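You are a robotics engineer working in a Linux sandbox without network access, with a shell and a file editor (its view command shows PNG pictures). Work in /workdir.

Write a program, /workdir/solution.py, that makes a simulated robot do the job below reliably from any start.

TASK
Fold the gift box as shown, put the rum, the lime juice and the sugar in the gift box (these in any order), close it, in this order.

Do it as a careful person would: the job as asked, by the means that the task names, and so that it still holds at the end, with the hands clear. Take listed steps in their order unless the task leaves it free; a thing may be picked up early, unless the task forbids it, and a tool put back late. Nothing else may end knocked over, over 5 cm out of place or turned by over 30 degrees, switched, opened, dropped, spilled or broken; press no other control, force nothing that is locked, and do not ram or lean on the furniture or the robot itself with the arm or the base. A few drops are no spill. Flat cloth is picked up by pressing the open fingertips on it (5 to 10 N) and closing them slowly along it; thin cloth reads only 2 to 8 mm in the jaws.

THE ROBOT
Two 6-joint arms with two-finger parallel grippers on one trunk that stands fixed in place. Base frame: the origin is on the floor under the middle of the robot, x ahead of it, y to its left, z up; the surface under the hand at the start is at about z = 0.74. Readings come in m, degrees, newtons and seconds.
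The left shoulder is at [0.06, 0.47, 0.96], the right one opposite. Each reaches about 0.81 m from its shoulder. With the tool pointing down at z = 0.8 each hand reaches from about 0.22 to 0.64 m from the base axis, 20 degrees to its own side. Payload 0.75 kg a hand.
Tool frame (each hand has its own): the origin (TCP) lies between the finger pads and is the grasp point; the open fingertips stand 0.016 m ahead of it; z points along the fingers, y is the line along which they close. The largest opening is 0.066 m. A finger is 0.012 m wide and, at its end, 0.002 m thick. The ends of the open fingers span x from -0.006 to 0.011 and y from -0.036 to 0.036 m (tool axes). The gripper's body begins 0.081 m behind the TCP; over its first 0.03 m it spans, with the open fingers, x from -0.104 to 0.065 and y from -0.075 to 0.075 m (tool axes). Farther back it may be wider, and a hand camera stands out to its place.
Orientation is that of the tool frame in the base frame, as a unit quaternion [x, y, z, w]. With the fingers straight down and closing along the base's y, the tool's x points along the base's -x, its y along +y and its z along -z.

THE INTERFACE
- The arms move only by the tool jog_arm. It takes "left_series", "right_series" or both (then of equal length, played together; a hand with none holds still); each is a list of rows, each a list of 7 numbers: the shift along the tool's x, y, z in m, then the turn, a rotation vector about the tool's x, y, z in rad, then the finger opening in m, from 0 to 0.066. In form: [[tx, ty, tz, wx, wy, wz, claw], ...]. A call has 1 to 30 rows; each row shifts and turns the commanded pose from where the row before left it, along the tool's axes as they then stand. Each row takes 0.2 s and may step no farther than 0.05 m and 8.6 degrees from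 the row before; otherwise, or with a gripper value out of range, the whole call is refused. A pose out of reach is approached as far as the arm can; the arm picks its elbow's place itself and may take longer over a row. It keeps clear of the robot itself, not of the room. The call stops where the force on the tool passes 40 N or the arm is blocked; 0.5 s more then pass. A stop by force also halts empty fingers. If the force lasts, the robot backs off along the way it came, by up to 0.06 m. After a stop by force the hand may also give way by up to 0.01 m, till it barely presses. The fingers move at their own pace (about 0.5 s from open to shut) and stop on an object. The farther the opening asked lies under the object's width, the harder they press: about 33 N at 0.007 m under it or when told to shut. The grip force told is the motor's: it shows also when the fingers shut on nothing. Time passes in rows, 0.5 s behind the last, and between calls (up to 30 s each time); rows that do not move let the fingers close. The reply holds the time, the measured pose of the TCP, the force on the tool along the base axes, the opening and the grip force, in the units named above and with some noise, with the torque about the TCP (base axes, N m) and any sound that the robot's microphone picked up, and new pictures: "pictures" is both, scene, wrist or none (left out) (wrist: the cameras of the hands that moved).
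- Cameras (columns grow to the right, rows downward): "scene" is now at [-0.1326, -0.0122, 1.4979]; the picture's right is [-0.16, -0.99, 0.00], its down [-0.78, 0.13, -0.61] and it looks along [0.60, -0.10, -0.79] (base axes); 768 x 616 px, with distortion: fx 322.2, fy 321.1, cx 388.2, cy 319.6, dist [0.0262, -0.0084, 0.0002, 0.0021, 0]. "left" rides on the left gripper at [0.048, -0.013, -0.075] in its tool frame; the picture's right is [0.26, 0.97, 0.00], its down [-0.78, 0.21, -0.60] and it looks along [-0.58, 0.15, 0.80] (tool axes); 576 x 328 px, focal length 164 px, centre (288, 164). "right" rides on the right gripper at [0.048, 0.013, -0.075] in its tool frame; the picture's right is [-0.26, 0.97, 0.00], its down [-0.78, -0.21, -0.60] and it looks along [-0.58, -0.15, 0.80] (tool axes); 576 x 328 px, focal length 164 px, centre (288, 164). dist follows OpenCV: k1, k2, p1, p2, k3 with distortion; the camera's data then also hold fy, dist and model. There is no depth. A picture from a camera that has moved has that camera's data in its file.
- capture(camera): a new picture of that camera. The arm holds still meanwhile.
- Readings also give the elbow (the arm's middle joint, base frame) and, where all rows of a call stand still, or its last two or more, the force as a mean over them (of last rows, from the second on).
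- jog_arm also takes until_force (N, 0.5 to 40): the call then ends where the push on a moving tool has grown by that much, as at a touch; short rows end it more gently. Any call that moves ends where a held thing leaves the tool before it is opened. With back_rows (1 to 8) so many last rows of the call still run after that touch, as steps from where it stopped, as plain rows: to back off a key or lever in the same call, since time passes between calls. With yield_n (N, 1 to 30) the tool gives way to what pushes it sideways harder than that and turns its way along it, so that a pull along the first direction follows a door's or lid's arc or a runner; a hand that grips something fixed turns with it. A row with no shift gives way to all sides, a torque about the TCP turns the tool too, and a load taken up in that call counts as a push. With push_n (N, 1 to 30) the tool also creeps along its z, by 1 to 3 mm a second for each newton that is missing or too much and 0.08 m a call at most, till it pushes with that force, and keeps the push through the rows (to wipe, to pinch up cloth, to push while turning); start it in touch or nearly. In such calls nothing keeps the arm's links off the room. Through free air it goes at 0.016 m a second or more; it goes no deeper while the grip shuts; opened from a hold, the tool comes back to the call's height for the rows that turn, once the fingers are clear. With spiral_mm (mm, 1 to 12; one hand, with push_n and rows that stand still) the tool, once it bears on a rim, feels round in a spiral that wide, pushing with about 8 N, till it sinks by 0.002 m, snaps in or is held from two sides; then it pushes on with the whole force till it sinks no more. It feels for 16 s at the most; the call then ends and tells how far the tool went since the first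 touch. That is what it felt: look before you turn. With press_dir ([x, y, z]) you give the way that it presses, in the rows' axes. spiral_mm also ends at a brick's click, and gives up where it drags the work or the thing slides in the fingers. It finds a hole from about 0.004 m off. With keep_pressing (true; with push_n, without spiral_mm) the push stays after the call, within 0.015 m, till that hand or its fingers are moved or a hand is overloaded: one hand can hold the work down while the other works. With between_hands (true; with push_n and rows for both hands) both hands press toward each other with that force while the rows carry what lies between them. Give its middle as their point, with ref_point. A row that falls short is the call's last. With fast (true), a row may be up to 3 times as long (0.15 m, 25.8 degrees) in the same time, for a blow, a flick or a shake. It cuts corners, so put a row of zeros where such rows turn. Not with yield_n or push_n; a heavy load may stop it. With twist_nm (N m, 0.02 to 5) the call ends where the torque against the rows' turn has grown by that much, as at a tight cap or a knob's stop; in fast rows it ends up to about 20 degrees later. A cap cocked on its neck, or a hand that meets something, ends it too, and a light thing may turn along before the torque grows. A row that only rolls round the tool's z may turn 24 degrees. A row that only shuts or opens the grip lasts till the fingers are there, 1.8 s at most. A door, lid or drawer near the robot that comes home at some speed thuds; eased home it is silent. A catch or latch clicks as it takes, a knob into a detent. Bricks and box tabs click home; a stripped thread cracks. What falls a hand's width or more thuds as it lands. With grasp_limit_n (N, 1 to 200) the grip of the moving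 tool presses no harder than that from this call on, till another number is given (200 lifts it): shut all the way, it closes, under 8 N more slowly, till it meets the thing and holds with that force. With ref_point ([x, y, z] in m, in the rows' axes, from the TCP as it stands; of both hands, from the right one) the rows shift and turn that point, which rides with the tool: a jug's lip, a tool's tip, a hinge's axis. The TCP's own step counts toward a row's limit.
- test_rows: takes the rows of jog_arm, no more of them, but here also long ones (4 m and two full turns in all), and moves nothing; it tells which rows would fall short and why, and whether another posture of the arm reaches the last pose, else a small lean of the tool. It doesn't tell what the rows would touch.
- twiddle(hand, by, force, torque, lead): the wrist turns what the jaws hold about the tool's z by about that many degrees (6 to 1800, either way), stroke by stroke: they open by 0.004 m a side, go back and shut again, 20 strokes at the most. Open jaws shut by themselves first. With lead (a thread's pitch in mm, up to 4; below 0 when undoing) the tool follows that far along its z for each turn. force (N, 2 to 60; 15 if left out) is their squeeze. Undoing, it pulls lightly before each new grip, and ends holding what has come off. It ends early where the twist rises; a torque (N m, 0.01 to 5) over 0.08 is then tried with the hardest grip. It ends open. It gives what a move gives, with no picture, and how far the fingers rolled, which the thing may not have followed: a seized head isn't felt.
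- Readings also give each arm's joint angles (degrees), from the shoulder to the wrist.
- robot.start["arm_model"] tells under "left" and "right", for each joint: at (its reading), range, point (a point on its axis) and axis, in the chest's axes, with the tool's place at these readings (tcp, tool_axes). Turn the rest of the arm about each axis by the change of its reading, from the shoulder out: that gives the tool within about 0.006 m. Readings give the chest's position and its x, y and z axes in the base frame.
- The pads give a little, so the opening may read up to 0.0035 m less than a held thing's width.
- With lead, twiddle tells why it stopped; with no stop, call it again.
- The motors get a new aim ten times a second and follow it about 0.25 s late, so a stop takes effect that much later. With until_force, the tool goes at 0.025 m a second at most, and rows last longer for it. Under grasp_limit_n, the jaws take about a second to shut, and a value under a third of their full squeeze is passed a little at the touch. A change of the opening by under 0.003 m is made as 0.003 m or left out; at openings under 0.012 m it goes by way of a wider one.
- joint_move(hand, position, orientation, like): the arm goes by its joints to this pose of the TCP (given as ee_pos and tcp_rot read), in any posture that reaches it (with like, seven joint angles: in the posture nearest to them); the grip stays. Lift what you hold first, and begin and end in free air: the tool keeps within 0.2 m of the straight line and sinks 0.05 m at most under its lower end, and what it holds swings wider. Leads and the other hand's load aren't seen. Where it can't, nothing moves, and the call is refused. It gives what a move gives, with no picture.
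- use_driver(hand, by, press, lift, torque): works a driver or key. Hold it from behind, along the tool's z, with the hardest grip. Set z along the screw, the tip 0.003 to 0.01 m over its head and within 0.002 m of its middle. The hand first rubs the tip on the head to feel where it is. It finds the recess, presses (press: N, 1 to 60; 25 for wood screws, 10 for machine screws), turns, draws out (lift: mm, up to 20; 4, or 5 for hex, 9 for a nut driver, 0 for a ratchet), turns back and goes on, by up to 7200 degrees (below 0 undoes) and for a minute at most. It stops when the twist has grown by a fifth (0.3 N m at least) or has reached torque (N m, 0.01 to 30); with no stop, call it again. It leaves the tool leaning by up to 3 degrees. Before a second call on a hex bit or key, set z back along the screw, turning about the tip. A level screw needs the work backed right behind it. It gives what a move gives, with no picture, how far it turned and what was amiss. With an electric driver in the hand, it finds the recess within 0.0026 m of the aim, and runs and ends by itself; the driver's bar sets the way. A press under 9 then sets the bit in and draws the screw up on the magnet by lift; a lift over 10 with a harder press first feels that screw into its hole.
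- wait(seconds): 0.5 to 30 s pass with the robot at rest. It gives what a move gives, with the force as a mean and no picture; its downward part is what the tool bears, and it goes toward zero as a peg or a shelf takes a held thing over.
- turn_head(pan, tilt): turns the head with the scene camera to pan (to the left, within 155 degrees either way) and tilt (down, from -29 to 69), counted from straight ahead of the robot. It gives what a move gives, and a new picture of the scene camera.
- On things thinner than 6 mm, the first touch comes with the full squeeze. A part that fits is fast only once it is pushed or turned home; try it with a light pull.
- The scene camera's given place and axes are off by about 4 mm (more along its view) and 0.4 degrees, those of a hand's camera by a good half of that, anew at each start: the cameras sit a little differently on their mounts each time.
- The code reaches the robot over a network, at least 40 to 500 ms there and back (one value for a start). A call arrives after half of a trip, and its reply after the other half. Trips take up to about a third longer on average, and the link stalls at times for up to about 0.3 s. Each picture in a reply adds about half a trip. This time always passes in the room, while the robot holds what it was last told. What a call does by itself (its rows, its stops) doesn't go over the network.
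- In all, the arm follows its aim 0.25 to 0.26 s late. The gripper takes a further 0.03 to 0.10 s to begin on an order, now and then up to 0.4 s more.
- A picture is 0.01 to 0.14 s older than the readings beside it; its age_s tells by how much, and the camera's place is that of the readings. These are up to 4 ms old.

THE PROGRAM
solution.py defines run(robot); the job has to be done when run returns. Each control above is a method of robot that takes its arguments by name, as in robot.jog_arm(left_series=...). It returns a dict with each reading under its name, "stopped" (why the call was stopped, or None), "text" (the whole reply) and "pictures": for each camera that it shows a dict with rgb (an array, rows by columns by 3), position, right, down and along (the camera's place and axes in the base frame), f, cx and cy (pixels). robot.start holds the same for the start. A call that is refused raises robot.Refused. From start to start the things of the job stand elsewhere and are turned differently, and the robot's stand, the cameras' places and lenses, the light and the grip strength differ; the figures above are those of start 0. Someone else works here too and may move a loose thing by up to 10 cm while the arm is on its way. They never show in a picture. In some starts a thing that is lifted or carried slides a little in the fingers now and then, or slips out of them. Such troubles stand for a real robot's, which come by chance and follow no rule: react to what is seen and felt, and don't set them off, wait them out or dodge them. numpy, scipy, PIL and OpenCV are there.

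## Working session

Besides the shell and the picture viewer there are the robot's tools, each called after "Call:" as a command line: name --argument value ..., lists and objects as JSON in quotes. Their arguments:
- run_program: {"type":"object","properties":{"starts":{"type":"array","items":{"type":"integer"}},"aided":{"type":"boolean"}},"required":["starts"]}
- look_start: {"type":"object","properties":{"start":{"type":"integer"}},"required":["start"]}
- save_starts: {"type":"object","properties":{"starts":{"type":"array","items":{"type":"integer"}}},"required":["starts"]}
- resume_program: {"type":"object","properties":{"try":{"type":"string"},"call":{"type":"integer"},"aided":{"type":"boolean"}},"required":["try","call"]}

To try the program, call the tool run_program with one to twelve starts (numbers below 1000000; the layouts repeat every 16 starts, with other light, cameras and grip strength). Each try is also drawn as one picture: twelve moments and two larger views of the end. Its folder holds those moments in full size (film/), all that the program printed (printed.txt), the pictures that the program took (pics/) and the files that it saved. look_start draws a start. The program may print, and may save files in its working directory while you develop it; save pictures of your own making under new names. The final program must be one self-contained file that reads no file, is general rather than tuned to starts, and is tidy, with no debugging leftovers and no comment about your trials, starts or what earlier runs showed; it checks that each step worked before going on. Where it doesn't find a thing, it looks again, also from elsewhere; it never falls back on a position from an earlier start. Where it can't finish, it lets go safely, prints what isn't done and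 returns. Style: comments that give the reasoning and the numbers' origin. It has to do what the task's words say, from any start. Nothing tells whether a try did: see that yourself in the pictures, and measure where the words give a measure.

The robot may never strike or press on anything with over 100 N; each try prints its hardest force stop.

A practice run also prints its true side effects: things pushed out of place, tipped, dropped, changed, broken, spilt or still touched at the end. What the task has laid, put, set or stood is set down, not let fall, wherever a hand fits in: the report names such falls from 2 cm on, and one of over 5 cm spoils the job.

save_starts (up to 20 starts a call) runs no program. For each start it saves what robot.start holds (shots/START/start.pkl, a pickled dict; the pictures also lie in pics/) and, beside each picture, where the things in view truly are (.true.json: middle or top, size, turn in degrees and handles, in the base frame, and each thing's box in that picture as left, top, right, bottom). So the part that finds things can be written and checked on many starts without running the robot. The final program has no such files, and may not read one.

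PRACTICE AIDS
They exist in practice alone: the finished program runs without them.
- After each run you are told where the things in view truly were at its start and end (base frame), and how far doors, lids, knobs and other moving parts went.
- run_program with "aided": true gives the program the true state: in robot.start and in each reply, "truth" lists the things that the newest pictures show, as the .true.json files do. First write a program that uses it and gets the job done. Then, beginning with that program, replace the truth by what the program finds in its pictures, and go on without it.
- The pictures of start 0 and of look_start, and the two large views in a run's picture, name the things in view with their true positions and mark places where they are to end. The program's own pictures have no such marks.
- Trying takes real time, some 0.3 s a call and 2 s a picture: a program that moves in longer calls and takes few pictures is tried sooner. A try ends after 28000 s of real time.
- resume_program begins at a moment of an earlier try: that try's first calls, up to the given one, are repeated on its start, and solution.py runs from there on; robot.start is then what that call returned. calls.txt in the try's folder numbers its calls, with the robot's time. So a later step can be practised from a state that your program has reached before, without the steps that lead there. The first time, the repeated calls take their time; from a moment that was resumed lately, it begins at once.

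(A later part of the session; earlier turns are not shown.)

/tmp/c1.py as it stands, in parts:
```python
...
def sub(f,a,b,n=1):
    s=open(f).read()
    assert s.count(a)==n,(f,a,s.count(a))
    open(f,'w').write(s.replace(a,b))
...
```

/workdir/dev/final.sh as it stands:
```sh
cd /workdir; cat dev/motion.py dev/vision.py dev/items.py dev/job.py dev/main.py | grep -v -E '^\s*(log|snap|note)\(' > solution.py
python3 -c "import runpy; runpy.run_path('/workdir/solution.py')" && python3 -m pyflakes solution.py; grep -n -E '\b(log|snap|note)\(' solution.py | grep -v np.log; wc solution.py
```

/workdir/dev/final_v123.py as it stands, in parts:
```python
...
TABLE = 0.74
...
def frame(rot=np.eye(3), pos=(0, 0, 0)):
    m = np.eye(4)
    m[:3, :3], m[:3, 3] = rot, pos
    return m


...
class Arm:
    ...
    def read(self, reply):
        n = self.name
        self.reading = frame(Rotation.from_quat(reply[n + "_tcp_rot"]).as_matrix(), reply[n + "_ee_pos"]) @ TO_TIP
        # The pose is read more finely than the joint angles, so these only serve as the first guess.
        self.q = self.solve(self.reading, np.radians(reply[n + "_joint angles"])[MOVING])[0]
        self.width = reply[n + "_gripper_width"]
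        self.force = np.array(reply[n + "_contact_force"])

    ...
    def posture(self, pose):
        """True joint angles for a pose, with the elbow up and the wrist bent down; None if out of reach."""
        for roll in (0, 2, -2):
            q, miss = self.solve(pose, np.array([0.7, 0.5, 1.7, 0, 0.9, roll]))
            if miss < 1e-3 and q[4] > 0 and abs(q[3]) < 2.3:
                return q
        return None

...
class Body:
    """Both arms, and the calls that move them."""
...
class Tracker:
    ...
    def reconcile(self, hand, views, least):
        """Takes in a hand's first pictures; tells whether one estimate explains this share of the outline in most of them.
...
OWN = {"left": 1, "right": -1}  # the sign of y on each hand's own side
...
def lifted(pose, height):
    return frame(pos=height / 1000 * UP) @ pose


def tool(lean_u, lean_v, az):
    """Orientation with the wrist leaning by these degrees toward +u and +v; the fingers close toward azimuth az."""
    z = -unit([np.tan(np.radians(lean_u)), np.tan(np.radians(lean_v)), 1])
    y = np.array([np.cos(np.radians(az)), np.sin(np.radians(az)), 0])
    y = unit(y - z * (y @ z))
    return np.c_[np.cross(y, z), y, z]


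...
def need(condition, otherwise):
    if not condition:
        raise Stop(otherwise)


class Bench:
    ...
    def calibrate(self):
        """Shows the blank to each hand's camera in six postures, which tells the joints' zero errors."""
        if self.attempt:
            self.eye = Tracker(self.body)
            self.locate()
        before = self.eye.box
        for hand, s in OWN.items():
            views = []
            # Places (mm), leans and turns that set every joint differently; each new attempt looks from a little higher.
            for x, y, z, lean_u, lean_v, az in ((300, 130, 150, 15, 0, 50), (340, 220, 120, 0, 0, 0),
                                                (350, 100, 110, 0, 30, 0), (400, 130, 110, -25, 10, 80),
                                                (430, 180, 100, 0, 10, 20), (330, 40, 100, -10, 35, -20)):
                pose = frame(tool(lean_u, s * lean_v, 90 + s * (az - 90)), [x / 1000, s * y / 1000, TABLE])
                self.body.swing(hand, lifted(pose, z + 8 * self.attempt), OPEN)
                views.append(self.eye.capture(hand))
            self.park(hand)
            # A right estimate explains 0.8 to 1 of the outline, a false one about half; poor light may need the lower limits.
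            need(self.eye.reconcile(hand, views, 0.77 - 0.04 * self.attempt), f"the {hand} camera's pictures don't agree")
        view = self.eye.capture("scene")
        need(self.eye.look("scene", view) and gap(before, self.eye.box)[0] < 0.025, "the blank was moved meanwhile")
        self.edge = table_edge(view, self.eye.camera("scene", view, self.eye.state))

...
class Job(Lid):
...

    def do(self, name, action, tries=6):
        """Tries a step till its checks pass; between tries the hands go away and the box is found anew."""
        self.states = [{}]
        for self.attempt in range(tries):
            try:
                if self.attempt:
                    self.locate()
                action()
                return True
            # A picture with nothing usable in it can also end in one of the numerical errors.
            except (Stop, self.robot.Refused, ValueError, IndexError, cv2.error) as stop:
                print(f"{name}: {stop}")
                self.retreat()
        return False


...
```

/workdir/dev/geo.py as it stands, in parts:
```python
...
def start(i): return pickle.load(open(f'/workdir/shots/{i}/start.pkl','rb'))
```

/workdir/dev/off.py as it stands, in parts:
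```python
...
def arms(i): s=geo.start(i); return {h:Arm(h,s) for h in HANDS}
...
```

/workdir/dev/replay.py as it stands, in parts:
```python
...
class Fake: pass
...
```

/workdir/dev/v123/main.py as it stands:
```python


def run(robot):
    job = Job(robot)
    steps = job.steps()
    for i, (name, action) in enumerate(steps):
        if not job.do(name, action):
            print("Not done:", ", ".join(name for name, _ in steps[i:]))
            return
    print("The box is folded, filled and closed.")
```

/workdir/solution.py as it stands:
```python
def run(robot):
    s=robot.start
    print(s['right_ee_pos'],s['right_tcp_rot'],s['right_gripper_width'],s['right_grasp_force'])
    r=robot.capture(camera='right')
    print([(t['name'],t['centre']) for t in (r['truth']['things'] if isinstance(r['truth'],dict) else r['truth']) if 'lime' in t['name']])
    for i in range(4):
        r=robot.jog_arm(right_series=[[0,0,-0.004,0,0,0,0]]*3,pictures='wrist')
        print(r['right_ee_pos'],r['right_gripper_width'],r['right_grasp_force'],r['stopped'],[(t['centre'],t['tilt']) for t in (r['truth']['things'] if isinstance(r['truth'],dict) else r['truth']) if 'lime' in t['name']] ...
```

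Call:
resume_program --try "123_start328" --call 68 --aided true

```text
start 328: the program ran to its end; ended at 154 s after 5 calls; force stops 0; side effects: none; picture: runs/125_start328/film.png
truly, at the start (base frame, m): gift box middle [0.431, 0.099, 0.741], turned 146.0 degrees; rum middle [0.298, 0.509, 0.751], turned 49.0 degrees; gift box inside top [0.43, 0.097, 0.743], turned 146.0 degrees; lime juice middle [0.48, -0.233, 0.75], turned -150.0 degrees; sugar middle [0.364, -0.393, 0.751], turned -129.0 degrees; gift box right side middle [0.333, 0.165, 0.741], turned to 0.0 degrees (shut 90.0, open 0.0); gift box right front ear middle [0.401, 0.266, 0.741], turned to -0.0 degrees (shut 90.0, open 0.0); gift box lid middle [0.297, -0.102, 0.741], turned to 0.0 degrees (shut 90.0, open 0.0); gift box front wall middle [0.499, 0.201, 0.741], turned to -0.0 degrees (shut 90.0, open 0.0); gift box left lid wing middle [0.384, -0.165, 0.741], turned to 0.0 degrees (shut 90.0, open 0.0); gift box back wall middle [0.362, -0.004, 0.741], turned to -0.0 degrees (shut 90.0, open 0.0); gift box wall top middle [0.516, 0.226, 0.741], turned to -0.0 degrees (shut 90.0, open 0.0); gift box left back ear middle [0.461, -0.069, 0.741], turned to 0.0 degrees (shut 90.0, open 0.0); gift box right back ear middle [0.265, 0.063, 0.741], turned to 0.0 degrees (shut 90.0, open 0.0); gift box inner wall middle [0.532, 0.251, 0.741], turned to -0.0 degrees (shut 90.0, open 0.0); gift box lid flap middle [0.234, -0.196, 0.741], turned to 0.0 degrees (shut 90.0, open 0.0)
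truly, at the end (base frame, m): gift box middle [0.431, 0.099, 0.741], turned 146.0 degrees; rum middle [0.298, 0.509, 0.751], turned 49.0 degrees; gift box inside top [0.43, 0.097, 0.743], turned 146.0 degrees; lime juice middle [0.467, -0.241, 0.75], turned -146.0 degrees; sugar middle [0.376, -0.476, 0.751], turned -128.0 degrees; gift box left lid wing middle [0.384, -0.165, 0.741], turned to 0.0 degrees (shut 90.0, open 0.0); gift box left back ear middle [0.461, -0.069, 0.741], turned to 0.0 degrees (shut 90.0, open 0.0); gift box lid middle [0.297, -0.102, 0.741], turned to 0.0 degrees (shut 90.0, open 0.0); gift box lid flap middle [0.234, -0.196, 0.741], turned to 0.0 degrees (shut 90.0, open 0.0); gift box back wall middle [0.362, -0.004, 0.741], turned to -0.0 degrees (shut 90.0, open 0.0); gift box left side middle [0.529, 0.033, 0.741], turned to 0.0 degrees (shut 90.0, open 0.0); gift box right front ear middle [0.401, 0.266, 0.741], turned to -0.0 degrees (shut 90.0, open 0.0); gift box right lid wing middle [0.205, -0.045, 0.741], turned to 0.0 degrees (shut 90.0, open 0.0); gift box right side middle [0.333, 0.165, 0.741], turned to 0.0 degrees (shut 90.0, open 0.0); gift box inner wall middle [0.532, 0.251, 0.741], turned to -0.0 degrees (shut 90.0, open 0.0); gift box right back ear middle [0.265, 0.063, 0.741], turned to 0.0 degrees (shut 90.0, open 0.0)
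truly, parts that move: gift box right side turns from 90 (shut) to 0 (open) degrees: 0 at the start, 0 to 0 on the way, 0 at the end; gift box right front ear turns from 90 (shut) to 0 (open) degrees: -0 at the start, -0 to -0 on the way, -0 at the end; gift box lid turns from 90 (shut) to 0 (open) degrees: 0 at the start, 0 to 0 on the way, 0 at the end; gift box front wall turns from 90 (shut) to 0 (open) degrees: -0 at the start, -0 to -0 on the way, -0 at the end; gift box left lid wing turns from 90 (shut) to 0 (open) degrees: 0 at the start, 0 to 0 on the way, 0 at the end; gift box back wall turns from 90 (shut) to 0 (open) degrees: -0 at the start, -0 to -0 on the way, -0 at the end; gift box wall top turns from 90 (shut) to 0 (open) degrees: -0 at the start, -0 to -0 on the way, -0 at the end; gift box left back ear turns from 90 (shut) to 0 (open) degrees: 0 at the start, 0 to 0 on the way, 0 at the end
[0.4772, -0.2276, 0.7636] [0.853, -0.523, -0.003, -0.002] 0.0433 19.8
[('lime juice', [0.481, -0.232, 0.75])]
[0.4743, -0.2292, 0.7642] 0.0433 19.5 None [([0.478, -0.234, 0.75], 1)]
[0.4703, -0.2314, 0.7677] 0.0444 0.3 None [([0.474, -0.237, 0.75], 0)]
[0.4678, -0.2329, 0.7773] 0.0433 19.9 None [([0.471, -0.239, 0.759], 1)]
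[0.4697, -0.232, 0.7903] 0.0441 0.2 None [([0.469, -0.24, 0.75], 1)]
```

```bash
cd /workdir && cat > /tmp/e2.py <<'EOF'
exec(open('/tmp/c1.py').read())
sub(J,'''            # A right estimate explains 0.8 to 1 of the outline, a false one about half; poor light may need the lower limits.
            need(self.eye.reconcile(hand, views, 0.77 - 0.04 * self.attempt), f"the {hand} camera's pictures don't agree")
''','''            # A false estimate leaves about half of the outline unexplained, glare and shadow as a rule under a quarter.
            need(self.eye.reconcile(hand, views, 0.77 - 0.03 * self.attempt), f"the {hand} camera's pictures don't agree")
''')
sub(J,'def do(self, name, action, tries=6):','def do(self, name, action, tries=8):')
EOF
python3 /tmp/e2.py; sh dev/final.sh; awk 'length>125' solution.py; diff dev/final_v123.py solution.py; cat > /tmp/r4.py <<'EOF'
exec(open('/workdir/dev/replay.py').read())
rb=Fake(); rb.start=geo.start(9); b=Body(rb)
for att in range(8):
  bad=[]
  for hand,s in OWN.items():
    for x, y, z, lean_u, lean_v, az in ((300, 130, 150, 15, 0, 50), (340, 220, 120, 0, 0, 0),(350, 100, 110, 0, 30, 0), (400, 130, 110, -25, 10, 80),(430, 180, 100, 0, 10, 20), (330, 40, 100, -10, 35, -20)):
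        pose = frame(tool(lean_u, s * lean_v, 90 + s * (az - 90)), [x / 1000, s * y / 1000, TABLE])
        if b.arms[hand].posture(lifted(pose,z+8*att)) is None: bad.append((hand,x,y))
  _print(att,bad)
EOF
python3 /tmp/r4.py; grep -n "attempt" solution.py
```

```text
  1940  13562 104532 solution.py
1011,1012c1011,1012
<             # A right estimate explains 0.8 to 1 of the outline, a false one about half; poor light may need the lower limits.
<             need(self.eye.reconcile(hand, views, 0.77 - 0.04 * self.attempt), f"the {hand} camera's pictures don't agree")
---
>             # A false estimate leaves about half of the outline unexplained, glare and shadow as a rule under a quarter.
>             need(self.eye.reconcile(hand, views, 0.77 - 0.03 * self.attempt), f"the {hand} camera's pictures don't agree")
1917c1917
<     def do(self, name, action, tries=6):
---
>     def do(self, name, action, tries=8):
0 []
1 []
2 []
3 []
4 []
5 []
6 []
7 []
913:        self.edge, self.attempt, self.states = None, 0, [{}]
997:        if self.attempt:
1003:            # Places (mm), leans and turns that set every joint differently; each new attempt looks from a little higher.
1008:                self.body.swing(hand, lifted(pose, z + 8 * self.attempt), OPEN)
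1012:            need(self.eye.reconcile(hand, views, 0.77 - 0.03 * self.attempt), f"the {hand} camera's pictures don't agree")
1078:        return self.work_place(0.403 + 0.006 * min(self.attempt, 2), 0.135, 0.075) @ frame(spin(UP, -1))
1186:        for recipe in [None] * bool(self.attempt) + [(0.2, 9, 5), (0.0, 11, 6), (0.5, 8, 7), (0.2, 12, 5), (0.0, 9, 8)]:
1210:        self.look(hand, [{ear: a} for a in (-30, 0, 30, 75)] if self.attempt and self.eye.angles[ear] > 0 else [{}])
1351:        need(body.clicks >= (2 if self.attempt < 2 else 1), "the tabs didn't click home")
1441:        self.look_at_lid(self.states if self.attempt else [{}])
1521:        way = [(0, 66), (18, 60), *map(jaws, (100, 120, 140, min(166 + 2 * self.attempt, 172)))]
1920:        for self.attempt in range(tries):
1922:                if self.attempt:
python3.13: No module named pyflakes
```

```bash
cd /workdir && mkdir -p dev/v126 && cp dev/motion.py dev/vision.py dev/items.py dev/job.py dev/main.py dev/v126/ && cp solution.py dev/final_v126.py && md5sum solution.py
```

```text
4879e0094e88b3d23c3b9df10ff7b779  solution.py
```

Call:
run_program --starts '[334,335,336,337,338,339,340,341,342,343,344,345]'

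```text
start 334: the program ran to its end; ended at 1524 s after 661 calls; force stops 0; side effects: none; picture: runs/126_start334/film.png
truly, at the start (base frame, m): gift box middle [0.34, 0.096, 0.741], turned -155.0 degrees; rum middle [0.304, 0.4, 0.751], turned -36.0 degrees; gift box inside top [0.34, 0.094, 0.743], turned -155.0 degrees; lime juice middle [0.56, -0.338, 0.75], turned 31.0 degrees; sugar middle [0.362, -0.371, 0.751], turned 12.0 degrees; gift box right lid wing middle [0.348, -0.171, 0.741], turned to 0.0 degrees (shut 90.0, open 0.0); gift box right back ear middle [0.286, -0.065, 0.741], turned to 0.0 degrees (shut 90.0, open 0.0); gift box lid middle [0.444, -0.122, 0.741], turned to 0.0 degrees (shut 90.0, open 0.0); gift box front wall middle [0.287, 0.207, 0.741], turned to -0.0 degrees (shut 90.0, open 0.0); gift box back wall middle [0.393, -0.015, 0.741], turned to -0.0 degrees (shut 90.0, open 0.0); gift box wall top middle [0.274, 0.234, 0.741], turned to -0.0 degrees (shut 90.0, open 0.0); gift box inner wall middle [0.261, 0.261, 0.741], turned to 0.0 degrees (shut 90.0, open 0.0); gift box left front ear middle [0.393, 0.257, 0.741], turned to -0.0 degrees (shut 90.0, open 0.0); gift box left side middle [0.446, 0.147, 0.741], turned to 0.0 degrees (shut 90.0, open 0.0); gift box right side middle [0.233, 0.045, 0.741], turned to 0.0 degrees (shut 90.0, open 0.0); gift box lid flap middle [0.492, -0.224, 0.741], turned to 0.0 degrees (shut 90.0, open 0.0)
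truly, at the end (base frame, m): gift box wall top middle [0.367, 0.17, 0.795], turned to 82.3 degrees (shut 90.0, open 0.0); gift box front wall middle [0.367, 0.174, 0.768], turned to 89.5 degrees (shut 90.0, open 0.0); gift box inner wall middle [0.367, 0.167, 0.769], turned to 96.9 degrees (shut 90.0, open 0.0); gift box lid flap middle [0.367, 0.162, 0.769], turned to 87.1 degrees (shut 90.0, open 0.0); gift box lid middle [0.369, 0.07, 0.793], turned to 92.8 degrees (shut 90.0, open 0.0); gift box right side middle [0.278, 0.075, 0.768], turned to 91.3 degrees (shut 90.0, open 0.0); gift box right lid wing middle [0.284, 0.072, 0.772], turned to 94.9 degrees (shut 90.0, open 0.0); gift box left side middle [0.461, 0.078, 0.768], turned to 89.6 degrees (shut 90.0, open 0.0)
truly, parts that move: gift box right lid wing turns from 90 (shut) to 0 (open) degrees: 0 at the start, 0 to 164.5 on the way, 94.9 at the end; gift box right back ear turns from 90 (shut) to 0 (open) degrees: 0 at the start, -77 to 172 on the way, 96 at the end; gift box lid turns from 90 (shut) to 0 (open) degrees: 0 at the start, -2.7 to 92.9 on the way, 92.8 at the end; gift box front wall turns from 90 (shut) to 0 (open) degrees: -0 at the start, -0.1 to 90.5 on the way, 89.5 at the end; gift box back wall turns from 90 (shut) to 0 (open) degrees: -0 at the start, -3 to 90.8 on the way, 88.2 at the end; gift box wall top turns from 90 (shut) to 0 (open) degrees: -0 at the start, -0 to 97.5 on the way, 82.3 at the end; gift box inner wall turns from 90 (shut) to 0 (open) degrees: 0 at the start, 0 to 109.6 on the way, 96.9 at the end; gift box left front ear turns from 90 (shut) to 0 (open) degrees: -0 at the start, -78 to 161.5 on the way, 89.6 at the end
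The box is folded, filled and closed.

start 335: the program ran to its end; ended at 1519 s after 648 calls; force stops 0; side effects: none; picture: runs/126_start335/film.png
truly, at the start (base frame, m): gift box middle [0.399, 0.014, 0.741], turned 157.0 degrees; rum middle [0.544, 0.342, 0.751], turned 46.0 degrees; gift box inside top [0.399, 0.013, 0.743], turned 157.0 degrees; lime juice middle [0.417, -0.416, 0.75], turned 27.0 degrees; sugar middle [0.387, -0.548, 0.751], turned 169.0 degrees; gift box right side middle [0.291, 0.06, 0.741], turned to 0.0 degrees (shut 90.0, open 0.0); gift box right front ear middle [0.338, 0.173, 0.741], turned to -0.0 degrees (shut 90.0, open 0.0); gift box front wall middle [0.447, 0.128, 0.741], turned to -0.0 degrees (shut 90.0, open 0.0); gift box left lid wing middle [0.404, -0.253, 0.741], turned to 0.0 degrees (shut 90.0, open 0.0); gift box right back ear middle [0.243, -0.053, 0.741], turned to 0.0 degrees (shut 90.0, open 0.0); gift box back wall middle [0.352, -0.099, 0.741], turned to -0.0 degrees (shut 90.0, open 0.0); gift box wall top middle [0.459, 0.155, 0.741], turned to -0.0 degrees (shut 90.0, open 0.0); gift box left side middle [0.508, -0.032, 0.741], turned to 0.0 degrees (shut 90.0, open 0.0); gift box inner wall middle [0.47, 0.183, 0.741], turned to -0.0 degrees (shut 90.0, open 0.0); gift box lid middle [0.306, -0.208, 0.741], turned to 0.0 degrees (shut 90.0, open 0.0); gift box left back ear middle [0.461, -0.144, 0.741], turned to 0.0 degrees (shut 90.0, open 0.0)
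truly, at the end (base frame, m): gift box wall top middle [0.359, 0.162, 0.795], turned to 84.3 degrees (shut 90.0, open 0.0); gift box front wall middle [0.359, 0.165, 0.768], turned to 89.5 degrees (shut 90.0, open 0.0); gift box inner wall middle [0.359, 0.158, 0.769], turned to 94.8 degrees (shut 90.0, open 0.0); gift box lid middle [0.36, 0.062, 0.791], turned to 93.4 degrees (shut 90.0, open 0.0); gift box right side middle [0.269, 0.068, 0.768], turned to 89.7 degrees (shut 90.0, open 0.0); gift box right lid wing middle [0.275, 0.064, 0.77], turned to 95.0 degrees (shut 90.0, open 0.0); gift box left side middle [0.452, 0.07, 0.768], turned to 89.7 degrees (shut 90.0, open 0.0); gift box back wall middle [0.361, -0.029, 0.768], turned to 88.6 degrees (shut 90.0, open 0.0)
truly, parts that move: gift box right side turns from 90 (shut) to 0 (open) degrees: 0 at the start, 0 to 161.6 on the way, 89.7 at the end; gift box right front ear turns from 90 (shut) to 0 (open) degrees: -0 at the start, -78.9 to 163.2 on the way, 89.6 at the end; gift box front wall turns from 90 (shut) to 0 (open) degrees: -0 at the start, -0.1 to 90.5 on the way, 89.5 at the end; gift box left lid wing turns from 90 (shut) to 0 (open) degrees: 0 at the start, -0.5 to 161.3 on the way, 93.1 at the end; gift box right back ear turns from 90 (shut) to 0 (open) degrees: 0 at the start, -78.8 to 172 on the way, 93.9 at the end; gift box back wall turns from 90 (shut) to 0 (open) degrees: -0 at the start, -3.1 to 91.1 on the way, 88.6 at the end; gift box wall top turns from 90 (shut) to 0 (open) degrees: -0 at the start, -0 to 97.3 on the way, 84.3 at the end; gift box left side turns from 90 (shut) to 0 (open) degrees: 0 at the start, 0 to 160.7 on the way, 89.7 at the end
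The box is folded, filled and closed.

start 336: the program ran to its end; ended at 1435 s after 671 calls; force stops 0; side effects: none; picture: runs/126_start336/film.png
truly, at the start (base frame, m): gift box middle [0.375, -0.069, 0.741], turned -167.0 degrees; rum middle [0.313, 0.324, 0.751], turned 140.0 degrees; gift box inside top [0.375, -0.071, 0.743], turned -167.0 degrees; lime juice middle [0.274, -0.44, 0.75], turned -178.0 degrees; sugar middle [0.512, -0.509, 0.751], turned -35.0 degrees; gift box front wall middle [0.347, 0.051, 0.741], turned to -0.0 degrees (shut 90.0, open 0.0); gift box wall top middle [0.34, 0.08, 0.741], turned to -0.0 degrees (shut 90.0, open 0.0); gift box inner wall middle [0.334, 0.108, 0.741], turned to -0.0 degrees (shut 90.0, open 0.0); gift box left front ear middle [0.462, 0.076, 0.741], turned to -0.0 degrees (shut 90.0, open 0.0); gift box right front ear middle [0.232, 0.023, 0.741], turned to -0.0 degrees (shut 90.0, open 0.0); gift box lid middle [0.429, -0.305, 0.741], turned to 0.0 degrees (shut 90.0, open 0.0); gift box right lid wing middle [0.324, -0.332, 0.741], turned to 0.0 degrees (shut 90.0, open 0.0); gift box left side middle [0.49, -0.043, 0.741], turned to 0.0 degrees (shut 90.0, open 0.0); gift box right side middle [0.259, -0.096, 0.741], turned to 0.0 degrees (shut 90.0, open 0.0); gift box lid flap middle [0.454, -0.415, 0.741], turned to 0.0 degrees (shut 90.0, open 0.0); gift box back wall middle [0.402, -0.19, 0.741], turned to -0.0 degrees (shut 90.0, open 0.0)
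truly, at the end (base frame, m): gift box wall top middle [0.362, 0.168, 0.795], turned to 82.4 degrees (shut 90.0, open 0.0); gift box front wall middle [0.362, 0.171, 0.768], turned to 89.5 degrees (shut 90.0, open 0.0); gift box inner wall middle [0.362, 0.164, 0.769], turned to 96.8 degrees (shut 90.0, open 0.0); gift box lid flap middle [0.362, 0.16, 0.769], turned to 87.3 degrees (shut 90.0, open 0.0); gift box lid middle [0.365, 0.068, 0.793], turned to 92.7 degrees (shut 90.0, open 0.0); gift box right side middle [0.273, 0.072, 0.768], turned to 90.7 degrees (shut 90.0, open 0.0); gift box right lid wing middle [0.279, 0.069, 0.772], turned to 94.3 degrees (shut 90.0, open 0.0); gift box left side middle [0.456, 0.076, 0.768], turned to 89.8 degrees (shut 90.0, open 0.0)
truly, parts that move: gift box front wall turns from 90 (shut) to 0 (open) degrees: -0 at the start, -0.1 to 90.5 on the way, 89.5 at the end; gift box wall top turns from 90 (shut) to 0 (open) degrees: -0 at the start, -0 to 97.3 on the way, 82.4 at the end; gift box inner wall turns from 90 (shut) to 0 (open) degrees: -0 at the start, -0 to 111.3 on the way, 96.8 at the end; gift box left front ear turns from 90 (shut) to 0 (open) degrees: -0 at the start, -77.6 to 164.3 on the way, 89.6 at the end; gift box right front ear turns from 90 (shut) to 0 (open) degrees: -0 at the start, -78.9 to 164.2 on the way, 89.6 at the end; gift box lid turns from 90 (shut) to 0 (open) degrees: 0 at the start, -4.1 to 93.2 on the way, 92.7 at the end; gift box right lid wing turns from 90 (shut) to 0 (open) degrees: 0 at the start, 0 to 164.5 on the way, 94.3 at the end; gift box left side turns from 90 (shut) to 0 (open) degrees: 0 at the start, 0 to 160.9 on the way, 89.8 at the end
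The box is folded, filled and closed.

start 337: the program ran to its end; ended at 1707 s after 720 calls; force stops 0; side effects: none; picture: runs/126_start337/film.png
truly, at the start (base frame, m): gift box middle [0.311, 0.087, 0.741], turned -170.0 degrees; rum middle [0.401, 0.343, 0.751], turned 69.0 degrees; gift box inside top [0.311, 0.085, 0.743], turned -170.0 degrees; lime juice middle [0.532, -0.341, 0.75], turned 23.0 degrees; sugar middle [0.294, -0.395, 0.751], turned 91.0 degrees; gift box left side middle [0.427, 0.109, 0.741], turned to 0.0 degrees (shut 90.0, open 0.0); gift box left front ear middle [0.405, 0.229, 0.741], turned to -0.0 degrees (shut 90.0, open 0.0); gift box front wall middle [0.289, 0.208, 0.741], turned to -0.0 degrees (shut 90.0, open 0.0); gift box wall top middle [0.283, 0.238, 0.741], turned to -0.0 degrees (shut 90.0, open 0.0); gift box left back ear middle [0.449, -0.012, 0.741], turned to 0.0 degrees (shut 90.0, open 0.0); gift box inner wall middle [0.278, 0.267, 0.741], turned to -0.0 degrees (shut 90.0, open 0.0); gift box back wall middle [0.333, -0.034, 0.741], turned to -0.0 degrees (shut 90.0, open 0.0); gift box right side middle [0.195, 0.066, 0.741], turned to 0.0 degrees (shut 90.0, open 0.0); gift box lid middle [0.355, -0.15, 0.741], turned to 0.0 degrees (shut 90.0, open 0.0); gift box right lid wing middle [0.249, -0.173, 0.741], turned to 0.0 degrees (shut 90.0, open 0.0); gift box right back ear middle [0.217, -0.055, 0.741], turned to 0.0 degrees (shut 90.0, open 0.0)
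truly, at the end (base frame, m): gift box wall top middle [0.361, 0.169, 0.795], turned to 81.3 degrees (shut 90.0, open 0.0); gift box front wall middle [0.36, 0.172, 0.768], turned to 89.5 degrees (shut 90.0, open 0.0); gift box inner wall middle [0.361, 0.165, 0.769], turned to 97.9 degrees (shut 90.0, open 0.0); gift box lid flap middle [0.361, 0.161, 0.769], turned to 87.6 degrees (shut 90.0, open 0.0); gift box lid middle [0.364, 0.069, 0.793], turned to 92.4 degrees (shut 90.0, open 0.0); gift box right lid wing middle [0.279, 0.07, 0.772], turned to 95.9 degrees (shut 90.0, open 0.0); gift box right side middle [0.272, 0.073, 0.768], turned to 89.9 degrees (shut 90.0, open 0.0); gift box left side middle [0.455, 0.078, 0.768], turned to 89.8 degrees (shut 90.0, open 0.0)
truly, parts that move: gift box left side turns from 90 (shut) to 0 (open) degrees: 0 at the start, -0.1 to 161 on the way, 89.8 at the end; gift box left front ear turns from 90 (shut) to 0 (open) degrees: -0 at the start, -78 to 162.2 on the way, 89.7 at the end; gift box front wall turns from 90 (shut) to 0 (open) degrees: -0 at the start, -0.1 to 90.5 on the way, 89.5 at the end; gift box wall top turns from 90 (shut) to 0 (open) degrees: -0 at the start, -0 to 97.4 on the way, 81.3 at the end; gift box left back ear turns from 90 (shut) to 0 (open) degrees: 0 at the start, -77.9 to 172 on the way, 98 at the end; gift box inner wall turns from 90 (shut) to 0 (open) degrees: -0 at the start, -0 to 110.2 on the way, 97.9 at the end; gift box back wall turns from 90 (shut) to 0 (open) degrees: -0 at the start, -3 to 90.9 on the way, 88.6 at the end; gift box right side turns from 90 (shut) to 0 (open) degrees: 0 at the start, 0 to 161.3 on the way, 89.9 at the end
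put in the lime juice: the lime juice isn't under the hand
put in the lime juice: the lime juice isn't under the hand
put in the lime juice: the lime juice isn't under the hand
put in the lime juice: the lime juice isn't under the hand
The box is folded, filled and closed.

start 338: the program ran to its end; ended at 1513 s after 659 calls; force stops 0; side effects: none; picture: runs/126_start338/film.png
truly, at the start (base frame, m): gift box middle [0.467, 0.046, 0.741], turned -170.0 degrees; rum middle [0.461, 0.421, 0.751], turned 130.0 degrees; gift box inside top [0.467, 0.044, 0.743], turned -170.0 degrees; lime juice middle [0.501, -0.428, 0.75], turned -160.0 degrees; sugar middle [0.352, -0.358, 0.751], turned 93.0 degrees; gift box right front ear middle [0.329, 0.146, 0.741], turned to -0.0 degrees (shut 90.0, open 0.0); gift box right side middle [0.351, 0.025, 0.741], turned to 0.0 degrees (shut 90.0, open 0.0); gift box front wall middle [0.446, 0.167, 0.741], turned to -0.0 degrees (shut 90.0, open 0.0); gift box wall top middle [0.44, 0.196, 0.741], turned to -0.0 degrees (shut 90.0, open 0.0); gift box right back ear middle [0.372, -0.096, 0.741], turned to 0.0 degrees (shut 90.0, open 0.0); gift box inner wall middle [0.435, 0.225, 0.741], turned to -0.0 degrees (shut 90.0, open 0.0); gift box right lid wing middle [0.403, -0.214, 0.741], turned to 0.0 degrees (shut 90.0, open 0.0); gift box back wall middle [0.488, -0.076, 0.741], turned to -0.0 degrees (shut 90.0, open 0.0); gift box lid middle [0.509, -0.192, 0.741], turned to 0.0 degrees (shut 90.0, open 0.0); gift box left front ear middle [0.562, 0.187, 0.741], turned to -0.0 degrees (shut 90.0, open 0.0); gift box left side middle [0.583, 0.066, 0.741], turned to 0.0 degrees (shut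 90.0, open 0.0)
truly, at the end (base frame, m): gift box wall top middle [0.381, 0.161, 0.795], turned to 81.6 degrees (shut 90.0, open 0.0); gift box front wall middle [0.38, 0.165, 0.768], turned to 89.5 degrees (shut 90.0, open 0.0); gift box inner wall middle [0.381, 0.157, 0.769], turned to 97.5 degrees (shut 90.0, open 0.0); gift box lid flap middle [0.381, 0.153, 0.768], turned to 87.2 degrees (shut 90.0, open 0.0); gift box lid middle [0.382, 0.061, 0.793], turned to 92.7 degrees (shut 90.0, open 0.0); gift box right side middle [0.291, 0.066, 0.768], turned to 90.5 degrees (shut 90.0, open 0.0); gift box left side middle [0.474, 0.069, 0.768], turned to 89.8 degrees (shut 90.0, open 0.0)
truly, parts that move: gift box right front ear turns from 90 (shut) to 0 (open) degrees: -0 at the start, -78.8 to 162.6 on the way, 89.6 at the end; gift box right side turns from 90 (shut) to 0 (open) degrees: 0 at the start, 0 to 161.2 on the way, 90.5 at the end; gift box front wall turns from 90 (shut) to 0 (open) degrees: -0 at the start, -0.1 to 90.6 on the way, 89.5 at the end; gift box wall top turns from 90 (shut) to 0 (open) degrees: -0 at the start, -0 to 97.4 on the way, 81.6 at the end; gift box right back ear turns from 90 (shut) to 0 (open) degrees: 0 at the start, -78.8 to 172 on the way, 97.2 at the end; gift box inner wall turns from 90 (shut) to 0 (open) degrees: -0 at the start, -0 to 109.8 on the way, 97.5 at the end; gift box right lid wing turns from 90 (shut) to 0 (open) degrees: 0 at the start, -0.1 to 165.2 on the way, 95.1 at the end; gift box back wall turns from 90 (shut) to 0 (open) degrees: -0 at the start, -3 to 90.8 on the way, 88.5 at the end
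The box is folded, filled and closed.

start 339: the program ran to its end; ended at 1392 s after 627 calls; force stops 0; side effects: none; picture: runs/126_start339/film.png
truly, at the start (base frame, m): gift box middle [0.406, 0.18, 0.741], turned -170.0 degrees; rum middle [0.437, 0.473, 0.751], turned 61.0 degrees; gift box inside top [0.406, 0.178, 0.743], turned -170.0 degrees; lime juice middle [0.546, -0.368, 0.75], turned 36.0 degrees; sugar middle [0.319, -0.218, 0.751], turned -130.0 degrees; gift box right lid wing middle [0.343, -0.08, 0.741], turned to 0.0 degrees (shut 90.0, open 0.0); gift box lid middle [0.448, -0.058, 0.741], turned to 0.0 degrees (shut 90.0, open 0.0); gift box right back ear middle [0.311, 0.039, 0.741], turned to 0.0 degrees (shut 90.0, open 0.0); gift box lid flap middle [0.468, -0.169, 0.741], turned to 0.0 degrees (shut 90.0, open 0.0); gift box back wall middle [0.428, 0.059, 0.741], turned to -0.0 degrees (shut 90.0, open 0.0); gift box left lid wing middle [0.555, -0.042, 0.741], turned to 0.0 degrees (shut 90.0, open 0.0); gift box front wall middle [0.384, 0.301, 0.741], turned to -0.0 degrees (shut 90.0, open 0.0); gift box right side middle [0.29, 0.159, 0.741], turned to 0.0 degrees (shut 90.0, open 0.0); gift box right front ear middle [0.268, 0.28, 0.741], turned to -0.0 degrees (shut 90.0, open 0.0); gift box wall top middle [0.379, 0.331, 0.741], turned to -0.0 degrees (shut 90.0, open 0.0); gift box left back ear middle [0.544, 0.08, 0.741], turned to 0.0 degrees (shut 90.0, open 0.0)
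truly, at the end (base frame, m): gift box wall top middle [0.36, 0.165, 0.795], turned to 81.0 degrees (shut 90.0, open 0.0); gift box front wall middle [0.36, 0.168, 0.768], turned to 89.5 degrees (shut 90.0, open 0.0); gift box inner wall middle [0.36, 0.161, 0.769], turned to 98.2 degrees (shut 90.0, open 0.0); gift box lid middle [0.361, 0.065, 0.792], turned to 93.2 degrees (shut 90.0, open 0.0); gift box right side middle [0.27, 0.07, 0.768], turned to 90.4 degrees (shut 90.0, open 0.0); gift box right lid wing middle [0.276, 0.067, 0.771], turned to 94.0 degrees (shut 90.0, open 0.0); gift box left side middle [0.453, 0.072, 0.768], turned to 89.8 degrees (shut 90.0, open 0.0)
truly, parts that move: gift box right lid wing turns from 90 (shut) to 0 (open) degrees: 0 at the start, -0.3 to 164.1 on the way, 94 at the end; gift box lid turns from 90 (shut) to 0 (open) degrees: 0 at the start, -2.9 to 93.4 on the way, 93.2 at the end; gift box right back ear turns from 90 (shut) to 0 (open) degrees: 0 at the start, -78.9 to 172 on the way, 98.1 at the end; gift box lid flap turns from 90 (shut) to 0 (open) degrees: 0 at the start, -11.4 to 148.5 on the way, 86.8 at the end; gift box back wall turns from 90 (shut) to 0 (open) degrees: -0 at the start, -3.1 to 90.8 on the way, 88.6 at the end; gift box left lid wing turns from 90 (shut) to 0 (open) degrees: 0 at the start, 0 to 163.7 on the way, 94.1 at the end; gift box front wall turns from 90 (shut) to 0 (open) degrees: -0 at the start, -0.1 to 90.5 on the way, 89.5 at the end; gift box right side turns from 90 (shut) to 0 (open) degrees: 0 at the start, 0 to 161.7 on the way, 90.4 at the end
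The box is folded, filled and closed.

start 340: the program ran to its end; ended at 1396 s after 666 calls; force stops 0; side effects: none; picture: runs/126_start340/film.png
truly, at the start (base frame, m): gift box middle [0.354, 0.116, 0.741], turned -160.0 degrees; rum middle [0.667, 0.346, 0.751], turned 132.0 degrees; gift box inside top [0.354, 0.115, 0.743], turned -160.0 degrees; lime juice middle [0.549, -0.358, 0.75], turned 116.0 degrees; sugar middle [0.424, -0.319, 0.751], turned -66.0 degrees; gift box right lid wing middle [0.336, -0.151, 0.741], turned to 0.0 degrees (shut 90.0, open 0.0); gift box right back ear middle [0.284, -0.039, 0.741], turned to 0.0 degrees (shut 90.0, open 0.0); gift box lid middle [0.436, -0.111, 0.741], turned to 0.0 degrees (shut 90.0, open 0.0); gift box back wall middle [0.396, 0.0, 0.741], turned to -0.0 degrees (shut 90.0, open 0.0); gift box right side middle [0.242, 0.076, 0.741], turned to 0.0 degrees (shut 90.0, open 0.0); gift box lid flap middle [0.474, -0.217, 0.741], turned to 0.0 degrees (shut 90.0, open 0.0); gift box left side middle [0.465, 0.157, 0.741], turned to 0.0 degrees (shut 90.0, open 0.0); gift box front wall middle [0.312, 0.232, 0.741], turned to -0.0 degrees (shut 90.0, open 0.0); gift box wall top middle [0.301, 0.26, 0.741], turned to -0.0 degrees (shut 90.0, open 0.0); gift box right front ear middle [0.201, 0.191, 0.741], turned to -0.0 degrees (shut 90.0, open 0.0); gift box left back ear middle [0.506, 0.041, 0.741], turned to 0.0 degrees (shut 90.0, open 0.0)
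truly, at the end (base frame, m): gift box wall top middle [0.366, 0.166, 0.795], turned to 81.5 degrees (shut 90.0, open 0.0); gift box front wall middle [0.366, 0.169, 0.768], turned to 89.5 degrees (shut 90.0, open 0.0); gift box inner wall middle [0.366, 0.162, 0.769], turned to 97.7 degrees (shut 90.0, open 0.0); gift box lid flap middle [0.366, 0.158, 0.769], turned to 87.4 degrees (shut 90.0, open 0.0); gift box lid middle [0.368, 0.066, 0.793], turned to 92.6 degrees (shut 90.0, open 0.0); gift box right side middle [0.277, 0.071, 0.768], turned to 90.9 degrees (shut 90.0, open 0.0); gift box right lid wing middle [0.283, 0.068, 0.772], turned to 95.4 degrees (shut 90.0, open 0.0); gift box left side middle [0.459, 0.074, 0.768], turned to 89.8 degrees (shut 90.0, open 0.0)
truly, parts that move: gift box right lid wing turns from 90 (shut) to 0 (open) degrees: 0 at the start, 0 to 166.4 on the way, 95.4 at the end; gift box right back ear turns from 90 (shut) to 0 (open) degrees: 0 at the start, -77.9 to 172 on the way, 98.6 at the end; gift box lid turns from 90 (shut) to 0 (open) degrees: 0 at the start, -2.3 to 92.6 on the way, 92.6 at the end; gift box back wall turns from 90 (shut) to 0 (open) degrees: -0 at the start, -3.2 to 90.8 on the way, 88.6 at the end; gift box right side turns from 90 (shut) to 0 (open) degrees: 0 at the start, 0 to 161 on the way, 90.9 at the end; gift box lid flap turns from 90 (shut) to 0 (open) degrees: 0 at the start, -13.3 to 147 on the way, 87.4 at the end; gift box left side turns from 90 (shut) to 0 (open) degrees: 0 at the start, 0 to 160.9 on the way, 89.8 at the end; gift box front wall turns from 90 (shut) to 0 (open) degrees: -0 at the start, -0.1 to 90.5 on the way, 89.5 at the end
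clear the table: stopped in row 3 (right hand): the held thing left the tool; the commanded pose is now the measured one
The box is folded, filled and closed.

start 341: the program ran to its end; ended at 1487 s after 673 calls; force stops 0; side effects: none; picture: runs/126_start341/film.png
truly, at the start (base frame, m): gift box middle [0.308, 0.027, 0.741], turned 162.0 degrees; rum middle [0.582, 0.318, 0.751], turned -109.0 degrees; gift box inside top [0.308, 0.026, 0.743], turned 162.0 degrees; lime juice middle [0.565, -0.332, 0.75], turned -9.0 degrees; sugar middle [0.34, -0.358, 0.751], turned -97.0 degrees; gift box front wall middle [0.347, 0.144, 0.741], turned to -0.0 degrees (shut 90.0, open 0.0); gift box wall top middle [0.357, 0.173, 0.741], turned to -0.0 degrees (shut 90.0, open 0.0); gift box inner wall middle [0.366, 0.2, 0.741], turned to -0.0 degrees (shut 90.0, open 0.0); gift box left front ear middle [0.459, 0.106, 0.741], turned to -0.0 degrees (shut 90.0, open 0.0); gift box left side middle [0.42, -0.01, 0.741], turned to 0.0 degrees (shut 90.0, open 0.0); gift box right front ear middle [0.235, 0.181, 0.741], turned to -0.0 degrees (shut 90.0, open 0.0); gift box right side middle [0.196, 0.065, 0.741], turned to 0.0 degrees (shut 90.0, open 0.0); gift box back wall middle [0.269, -0.09, 0.741], turned to -0.0 degrees (shut 90.0, open 0.0); gift box left lid wing middle [0.333, -0.239, 0.741], turned to 0.0 degrees (shut 90.0, open 0.0); gift box lid middle [0.232, -0.202, 0.741], turned to 0.0 degrees (shut 90.0, open 0.0); gift box left back ear middle [0.382, -0.126, 0.741], turned to 0.0 degrees (shut 90.0, open 0.0)
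truly, at the end (base frame, m): gift box wall top middle [0.363, 0.161, 0.795], turned to 80.8 degrees (shut 90.0, open 0.0); gift box front wall middle [0.363, 0.164, 0.768], turned to 89.5 degrees (shut 90.0, open 0.0); gift box inner wall middle [0.363, 0.157, 0.769], turned to 98.3 degrees (shut 90.0, open 0.0); gift box lid middle [0.364, 0.061, 0.792], turned to 93.2 degrees (shut 90.0, open 0.0); gift box right side middle [0.273, 0.066, 0.768], turned to 90.9 degrees (shut 90.0, open 0.0); gift box right lid wing middle [0.279, 0.063, 0.771], turned to 95.1 degrees (shut 90.0, open 0.0); gift box left side middle [0.455, 0.068, 0.768], turned to 89.8 degrees (shut 90.0, open 0.0)
truly, parts that move: gift box front wall turns from 90 (shut) to 0 (open) degrees: -0 at the start, -0.1 to 90.5 on the way, 89.5 at the end; gift box wall top turns from 90 (shut) to 0 (open) degrees: -0 at the start, -0 to 97.4 on the way, 80.8 at the end; gift box inner wall turns from 90 (shut) to 0 (open) degrees: -0 at the start, -0 to 110 on the way, 98.3 at the end; gift box left front ear turns from 90 (shut) to 0 (open) degrees: -0 at the start, -77.2 to 164.6 on the way, 89.6 at the end; gift box left side turns from 90 (shut) to 0 (open) degrees: 0 at the start, 0 to 160.8 on the way, 89.8 at the end; gift box right front ear turns from 90 (shut) to 0 (open) degrees: -0 at the start, -77.6 to 162.7 on the way, 89.6 at the end; gift box right side turns from 90 (shut) to 0 (open) degrees: 0 at the start, 0 to 160.9 on the way, 90.9 at the end; gift box back wall turns from 90 (shut) to 0 (open) degrees: -0 at the start, -2.9 to 91.1 on the way, 88.5 at the end
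put in the lime juice: stopped in row 1 (right hand): the held thing left the tool; the commanded pose is now the measured one
The box is folded, filled and closed.

start 342: the program ran to its end; ended at 1551 s after 697 calls; force stops 0; side effects: none; picture: runs/126_start342/film.png
truly, at the start (base frame, m): gift box middle [0.31, -0.081, 0.741], turned 162.0 degrees; rum middle [0.446, 0.311, 0.751], turned 176.0 degrees; gift box inside top [0.31, -0.082, 0.743], turned 162.0 degrees; lime juice middle [0.476, -0.393, 0.75], turned -163.0 degrees; sugar middle [0.368, -0.46, 0.751], turned -113.0 degrees; gift box front wall middle [0.348, 0.037, 0.741], turned to -0.0 degrees (shut 90.0, open 0.0); gift box wall top middle [0.357, 0.065, 0.741], turned to -0.0 degrees (shut 90.0, open 0.0); gift box right front ear middle [0.235, 0.072, 0.741], turned to -0.0 degrees (shut 90.0, open 0.0); gift box right side middle [0.198, -0.045, 0.741], turned to 0.0 degrees (shut 90.0, open 0.0); gift box inner wall middle [0.366, 0.093, 0.741], turned to -0.0 degrees (shut 90.0, open 0.0); gift box left front ear middle [0.46, 0.0, 0.741], turned to -0.0 degrees (shut 90.0, open 0.0); gift box left side middle [0.423, -0.117, 0.741], turned to 0.0 degrees (shut 90.0, open 0.0); gift box left back ear middle [0.385, -0.233, 0.741], turned to 0.0 degrees (shut 90.0, open 0.0); gift box left lid wing middle [0.339, -0.347, 0.741], turned to 0.0 degrees (shut 90.0, open 0.0); gift box back wall middle [0.273, -0.198, 0.741], turned to -0.0 degrees (shut 90.0, open 0.0); gift box lid middle [0.237, -0.31, 0.741], turned to 0.0 degrees (shut 90.0, open 0.0)
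truly, at the end (base frame, m): gift box wall top middle [0.367, 0.166, 0.795], turned to 81.8 degrees (shut 90.0, open 0.0); gift box front wall middle [0.367, 0.169, 0.768], turned to 89.5 degrees (shut 90.0, open 0.0); gift box inner wall middle [0.367, 0.162, 0.769], turned to 97.3 degrees (shut 90.0, open 0.0); gift box lid flap middle [0.367, 0.158, 0.771], turned to 88.1 degrees (shut 90.0, open 0.0); gift box lid middle [0.369, 0.066, 0.794], turned to 91.9 degrees (shut 90.0, open 0.0); gift box right lid wing middle [0.284, 0.068, 0.773], turned to 95.3 degrees (shut 90.0, open 0.0); gift box right side middle [0.277, 0.071, 0.768], turned to 89.8 degrees (shut 90.0, open 0.0); gift box left side middle [0.46, 0.074, 0.768], turned to 89.8 degrees (shut 90.0, open 0.0)
truly, parts that move: gift box front wall turns from 90 (shut) to 0 (open) degrees: -0 at the start, -0.1 to 90.5 on the way, 89.5 at the end; gift box wall top turns from 90 (shut) to 0 (open) degrees: -0 at the start, -0 to 97.4 on the way, 81.8 at the end; gift box right front ear turns from 90 (shut) to 0 (open) degrees: -0 at the start, -78.3 to 162.5 on the way, 89.6 at the end; gift box right side turns from 90 (shut) to 0 (open) degrees: 0 at the start, 0 to 161.1 on the way, 89.8 at the end; gift box inner wall turns from 90 (shut) to 0 (open) degrees: -0 at the start, -0 to 110.5 on the way, 97.3 at the end; gift box left front ear turns from 90 (shut) to 0 (open) degrees: -0 at the start, -75.2 to 162.7 on the way, 89.6 at the end; gift box left side turns from 90 (shut) to 0 (open) degrees: 0 at the start, 0 to 160.2 on the way, 89.8 at the end; gift box left back ear turns from 90 (shut) to 0 (open) degrees: 0 at the start, -75.1 to 172 on the way, 97.9 at the end
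The box is folded, filled and closed.

start 343: the program ran to its end; ended at 1450 s after 672 calls; force stops 0; side effects: none; picture: runs/126_start343/film.png
truly, at the start (base frame, m): gift box middle [0.445, 0.128, 0.741], turned 160.0 degrees; rum middle [0.425, 0.418, 0.751], turned 18.0 degrees; gift box inside top [0.445, 0.126, 0.743], turned 160.0 degrees; lime juice middle [0.71, -0.382, 0.75], turned 52.0 degrees; sugar middle [0.423, -0.338, 0.751], turned 54.0 degrees; gift box right side middle [0.334, 0.168, 0.741], turned to 0.0 degrees (shut 90.0, open 0.0); gift box lid middle [0.363, -0.099, 0.741], turned to 0.0 degrees (shut 90.0, open 0.0); gift box lid flap middle [0.324, -0.206, 0.741], turned to 0.0 degrees (shut 90.0, open 0.0); gift box right back ear middle [0.293, 0.053, 0.741], turned to 0.0 degrees (shut 90.0, open 0.0); gift box right lid wing middle [0.26, -0.066, 0.741], turned to 0.0 degrees (shut 90.0, open 0.0); gift box left lid wing middle [0.463, -0.139, 0.741], turned to 0.0 degrees (shut 90.0, open 0.0); gift box back wall middle [0.403, 0.012, 0.741], turned to -0.0 degrees (shut 90.0, open 0.0); gift box right front ear middle [0.376, 0.283, 0.741], turned to -0.0 degrees (shut 90.0, open 0.0); gift box front wall middle [0.487, 0.244, 0.741], turned to -0.0 degrees (shut 90.0, open 0.0); gift box left back ear middle [0.514, -0.028, 0.741], turned to 0.0 degrees (shut 90.0, open 0.0); gift box wall top middle [0.497, 0.272, 0.741], turned to -0.0 degrees (shut 90.0, open 0.0)
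truly, at the end (base frame, m): gift box wall top middle [0.367, 0.165, 0.795], turned to 80.8 degrees (shut 90.0, open 0.0); gift box front wall middle [0.367, 0.168, 0.768], turned to 89.5 degrees (shut 90.0, open 0.0); gift box inner wall middle [0.367, 0.161, 0.769], turned to 98.3 degrees (shut 90.0, open 0.0); gift box lid middle [0.368, 0.065, 0.791], turned to 94.0 degrees (shut 90.0, open 0.0); gift box right side middle [0.277, 0.07, 0.768], turned to 90.8 degrees (shut 90.0, open 0.0); gift box left side middle [0.46, 0.073, 0.768], turned to 90.0 degrees (shut 90.0, open 0.0)
truly, parts that move: gift box right side turns from 90 (shut) to 0 (open) degrees: 0 at the start, 0 to 161.6 on the way, 90.8 at the end; gift box lid turns from 90 (shut) to 0 (open) degrees: 0 at the start, -4.8 to 94 on the way, 94 at the end; gift box lid flap turns from 90 (shut) to 0 (open) degrees: 0 at the start, -16.7 to 144.3 on the way, 85.9 at the end; gift box right back ear turns from 90 (shut) to 0 (open) degrees: 0 at the start, -78.9 to 172 on the way, 93.1 at the end; gift box right lid wing turns from 90 (shut) to 0 (open) degrees: 0 at the start, -0.3 to 163.9 on the way, 94.1 at the end; gift box left lid wing turns from 90 (shut) to 0 (open) degrees: 0 at the start, -0.2 to 164.3 on the way, 94.4 at the end; gift box back wall turns from 90 (shut) to 0 (open) degrees: -0 at the start, -3.2 to 90.7 on the way, 88 at the end; gift box right front ear turns from 90 (shut) to 0 (open) degrees: -0 at the start, -78.9 to 172 on the way, 89.6 at the end
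calibrate the hands: the left camera's pictures don't agree
clear the table: stopped in row 3 (left hand): the held thing left the tool; the commanded pose is now the measured one
The box is folded, filled and closed.

start 344: the program ran to its end; ended at 1439 s after 642 calls; force stops 0; side effects: none; picture: runs/126_start344/film.png
truly, at the start (base frame, m): gift box middle [0.431, 0.099, 0.741], turned 146.0 degrees; rum middle [0.298, 0.509, 0.751], turned 49.0 degrees; gift box inside top [0.43, 0.097, 0.743], turned 146.0 degrees; lime juice middle [0.48, -0.233, 0.75], turned -150.0 degrees; sugar middle [0.364, -0.393, 0.751], turned -129.0 degrees; gift box right front ear middle [0.401, 0.266, 0.741], turned to -0.0 degrees (shut 90.0, open 0.0); gift box right side middle [0.333, 0.164, 0.741], turned to 0.0 degrees (shut 90.0, open 0.0); gift box front wall middle [0.5, 0.201, 0.741], turned to -0.0 degrees (shut 90.0, open 0.0); gift box wall top middle [0.516, 0.226, 0.741], turned to -0.0 degrees (shut 90.0, open 0.0); gift box inner wall middle [0.533, 0.25, 0.741], turned to -0.0 degrees (shut 90.0, open 0.0); gift box left front ear middle [0.597, 0.135, 0.741], turned to -0.0 degrees (shut 90.0, open 0.0); gift box right back ear middle [0.265, 0.063, 0.741], turned to 0.0 degrees (shut 90.0, open 0.0); gift box left side middle [0.529, 0.033, 0.741], turned to 0.0 degrees (shut 90.0, open 0.0); gift box back wall middle [0.362, -0.004, 0.741], turned to -0.0 degrees (shut 90.0, open 0.0); gift box lid middle [0.297, -0.102, 0.741], turned to 0.0 degrees (shut 90.0, open 0.0); gift box right lid wing middle [0.205, -0.045, 0.741], turned to 0.0 degrees (shut 90.0, open 0.0)
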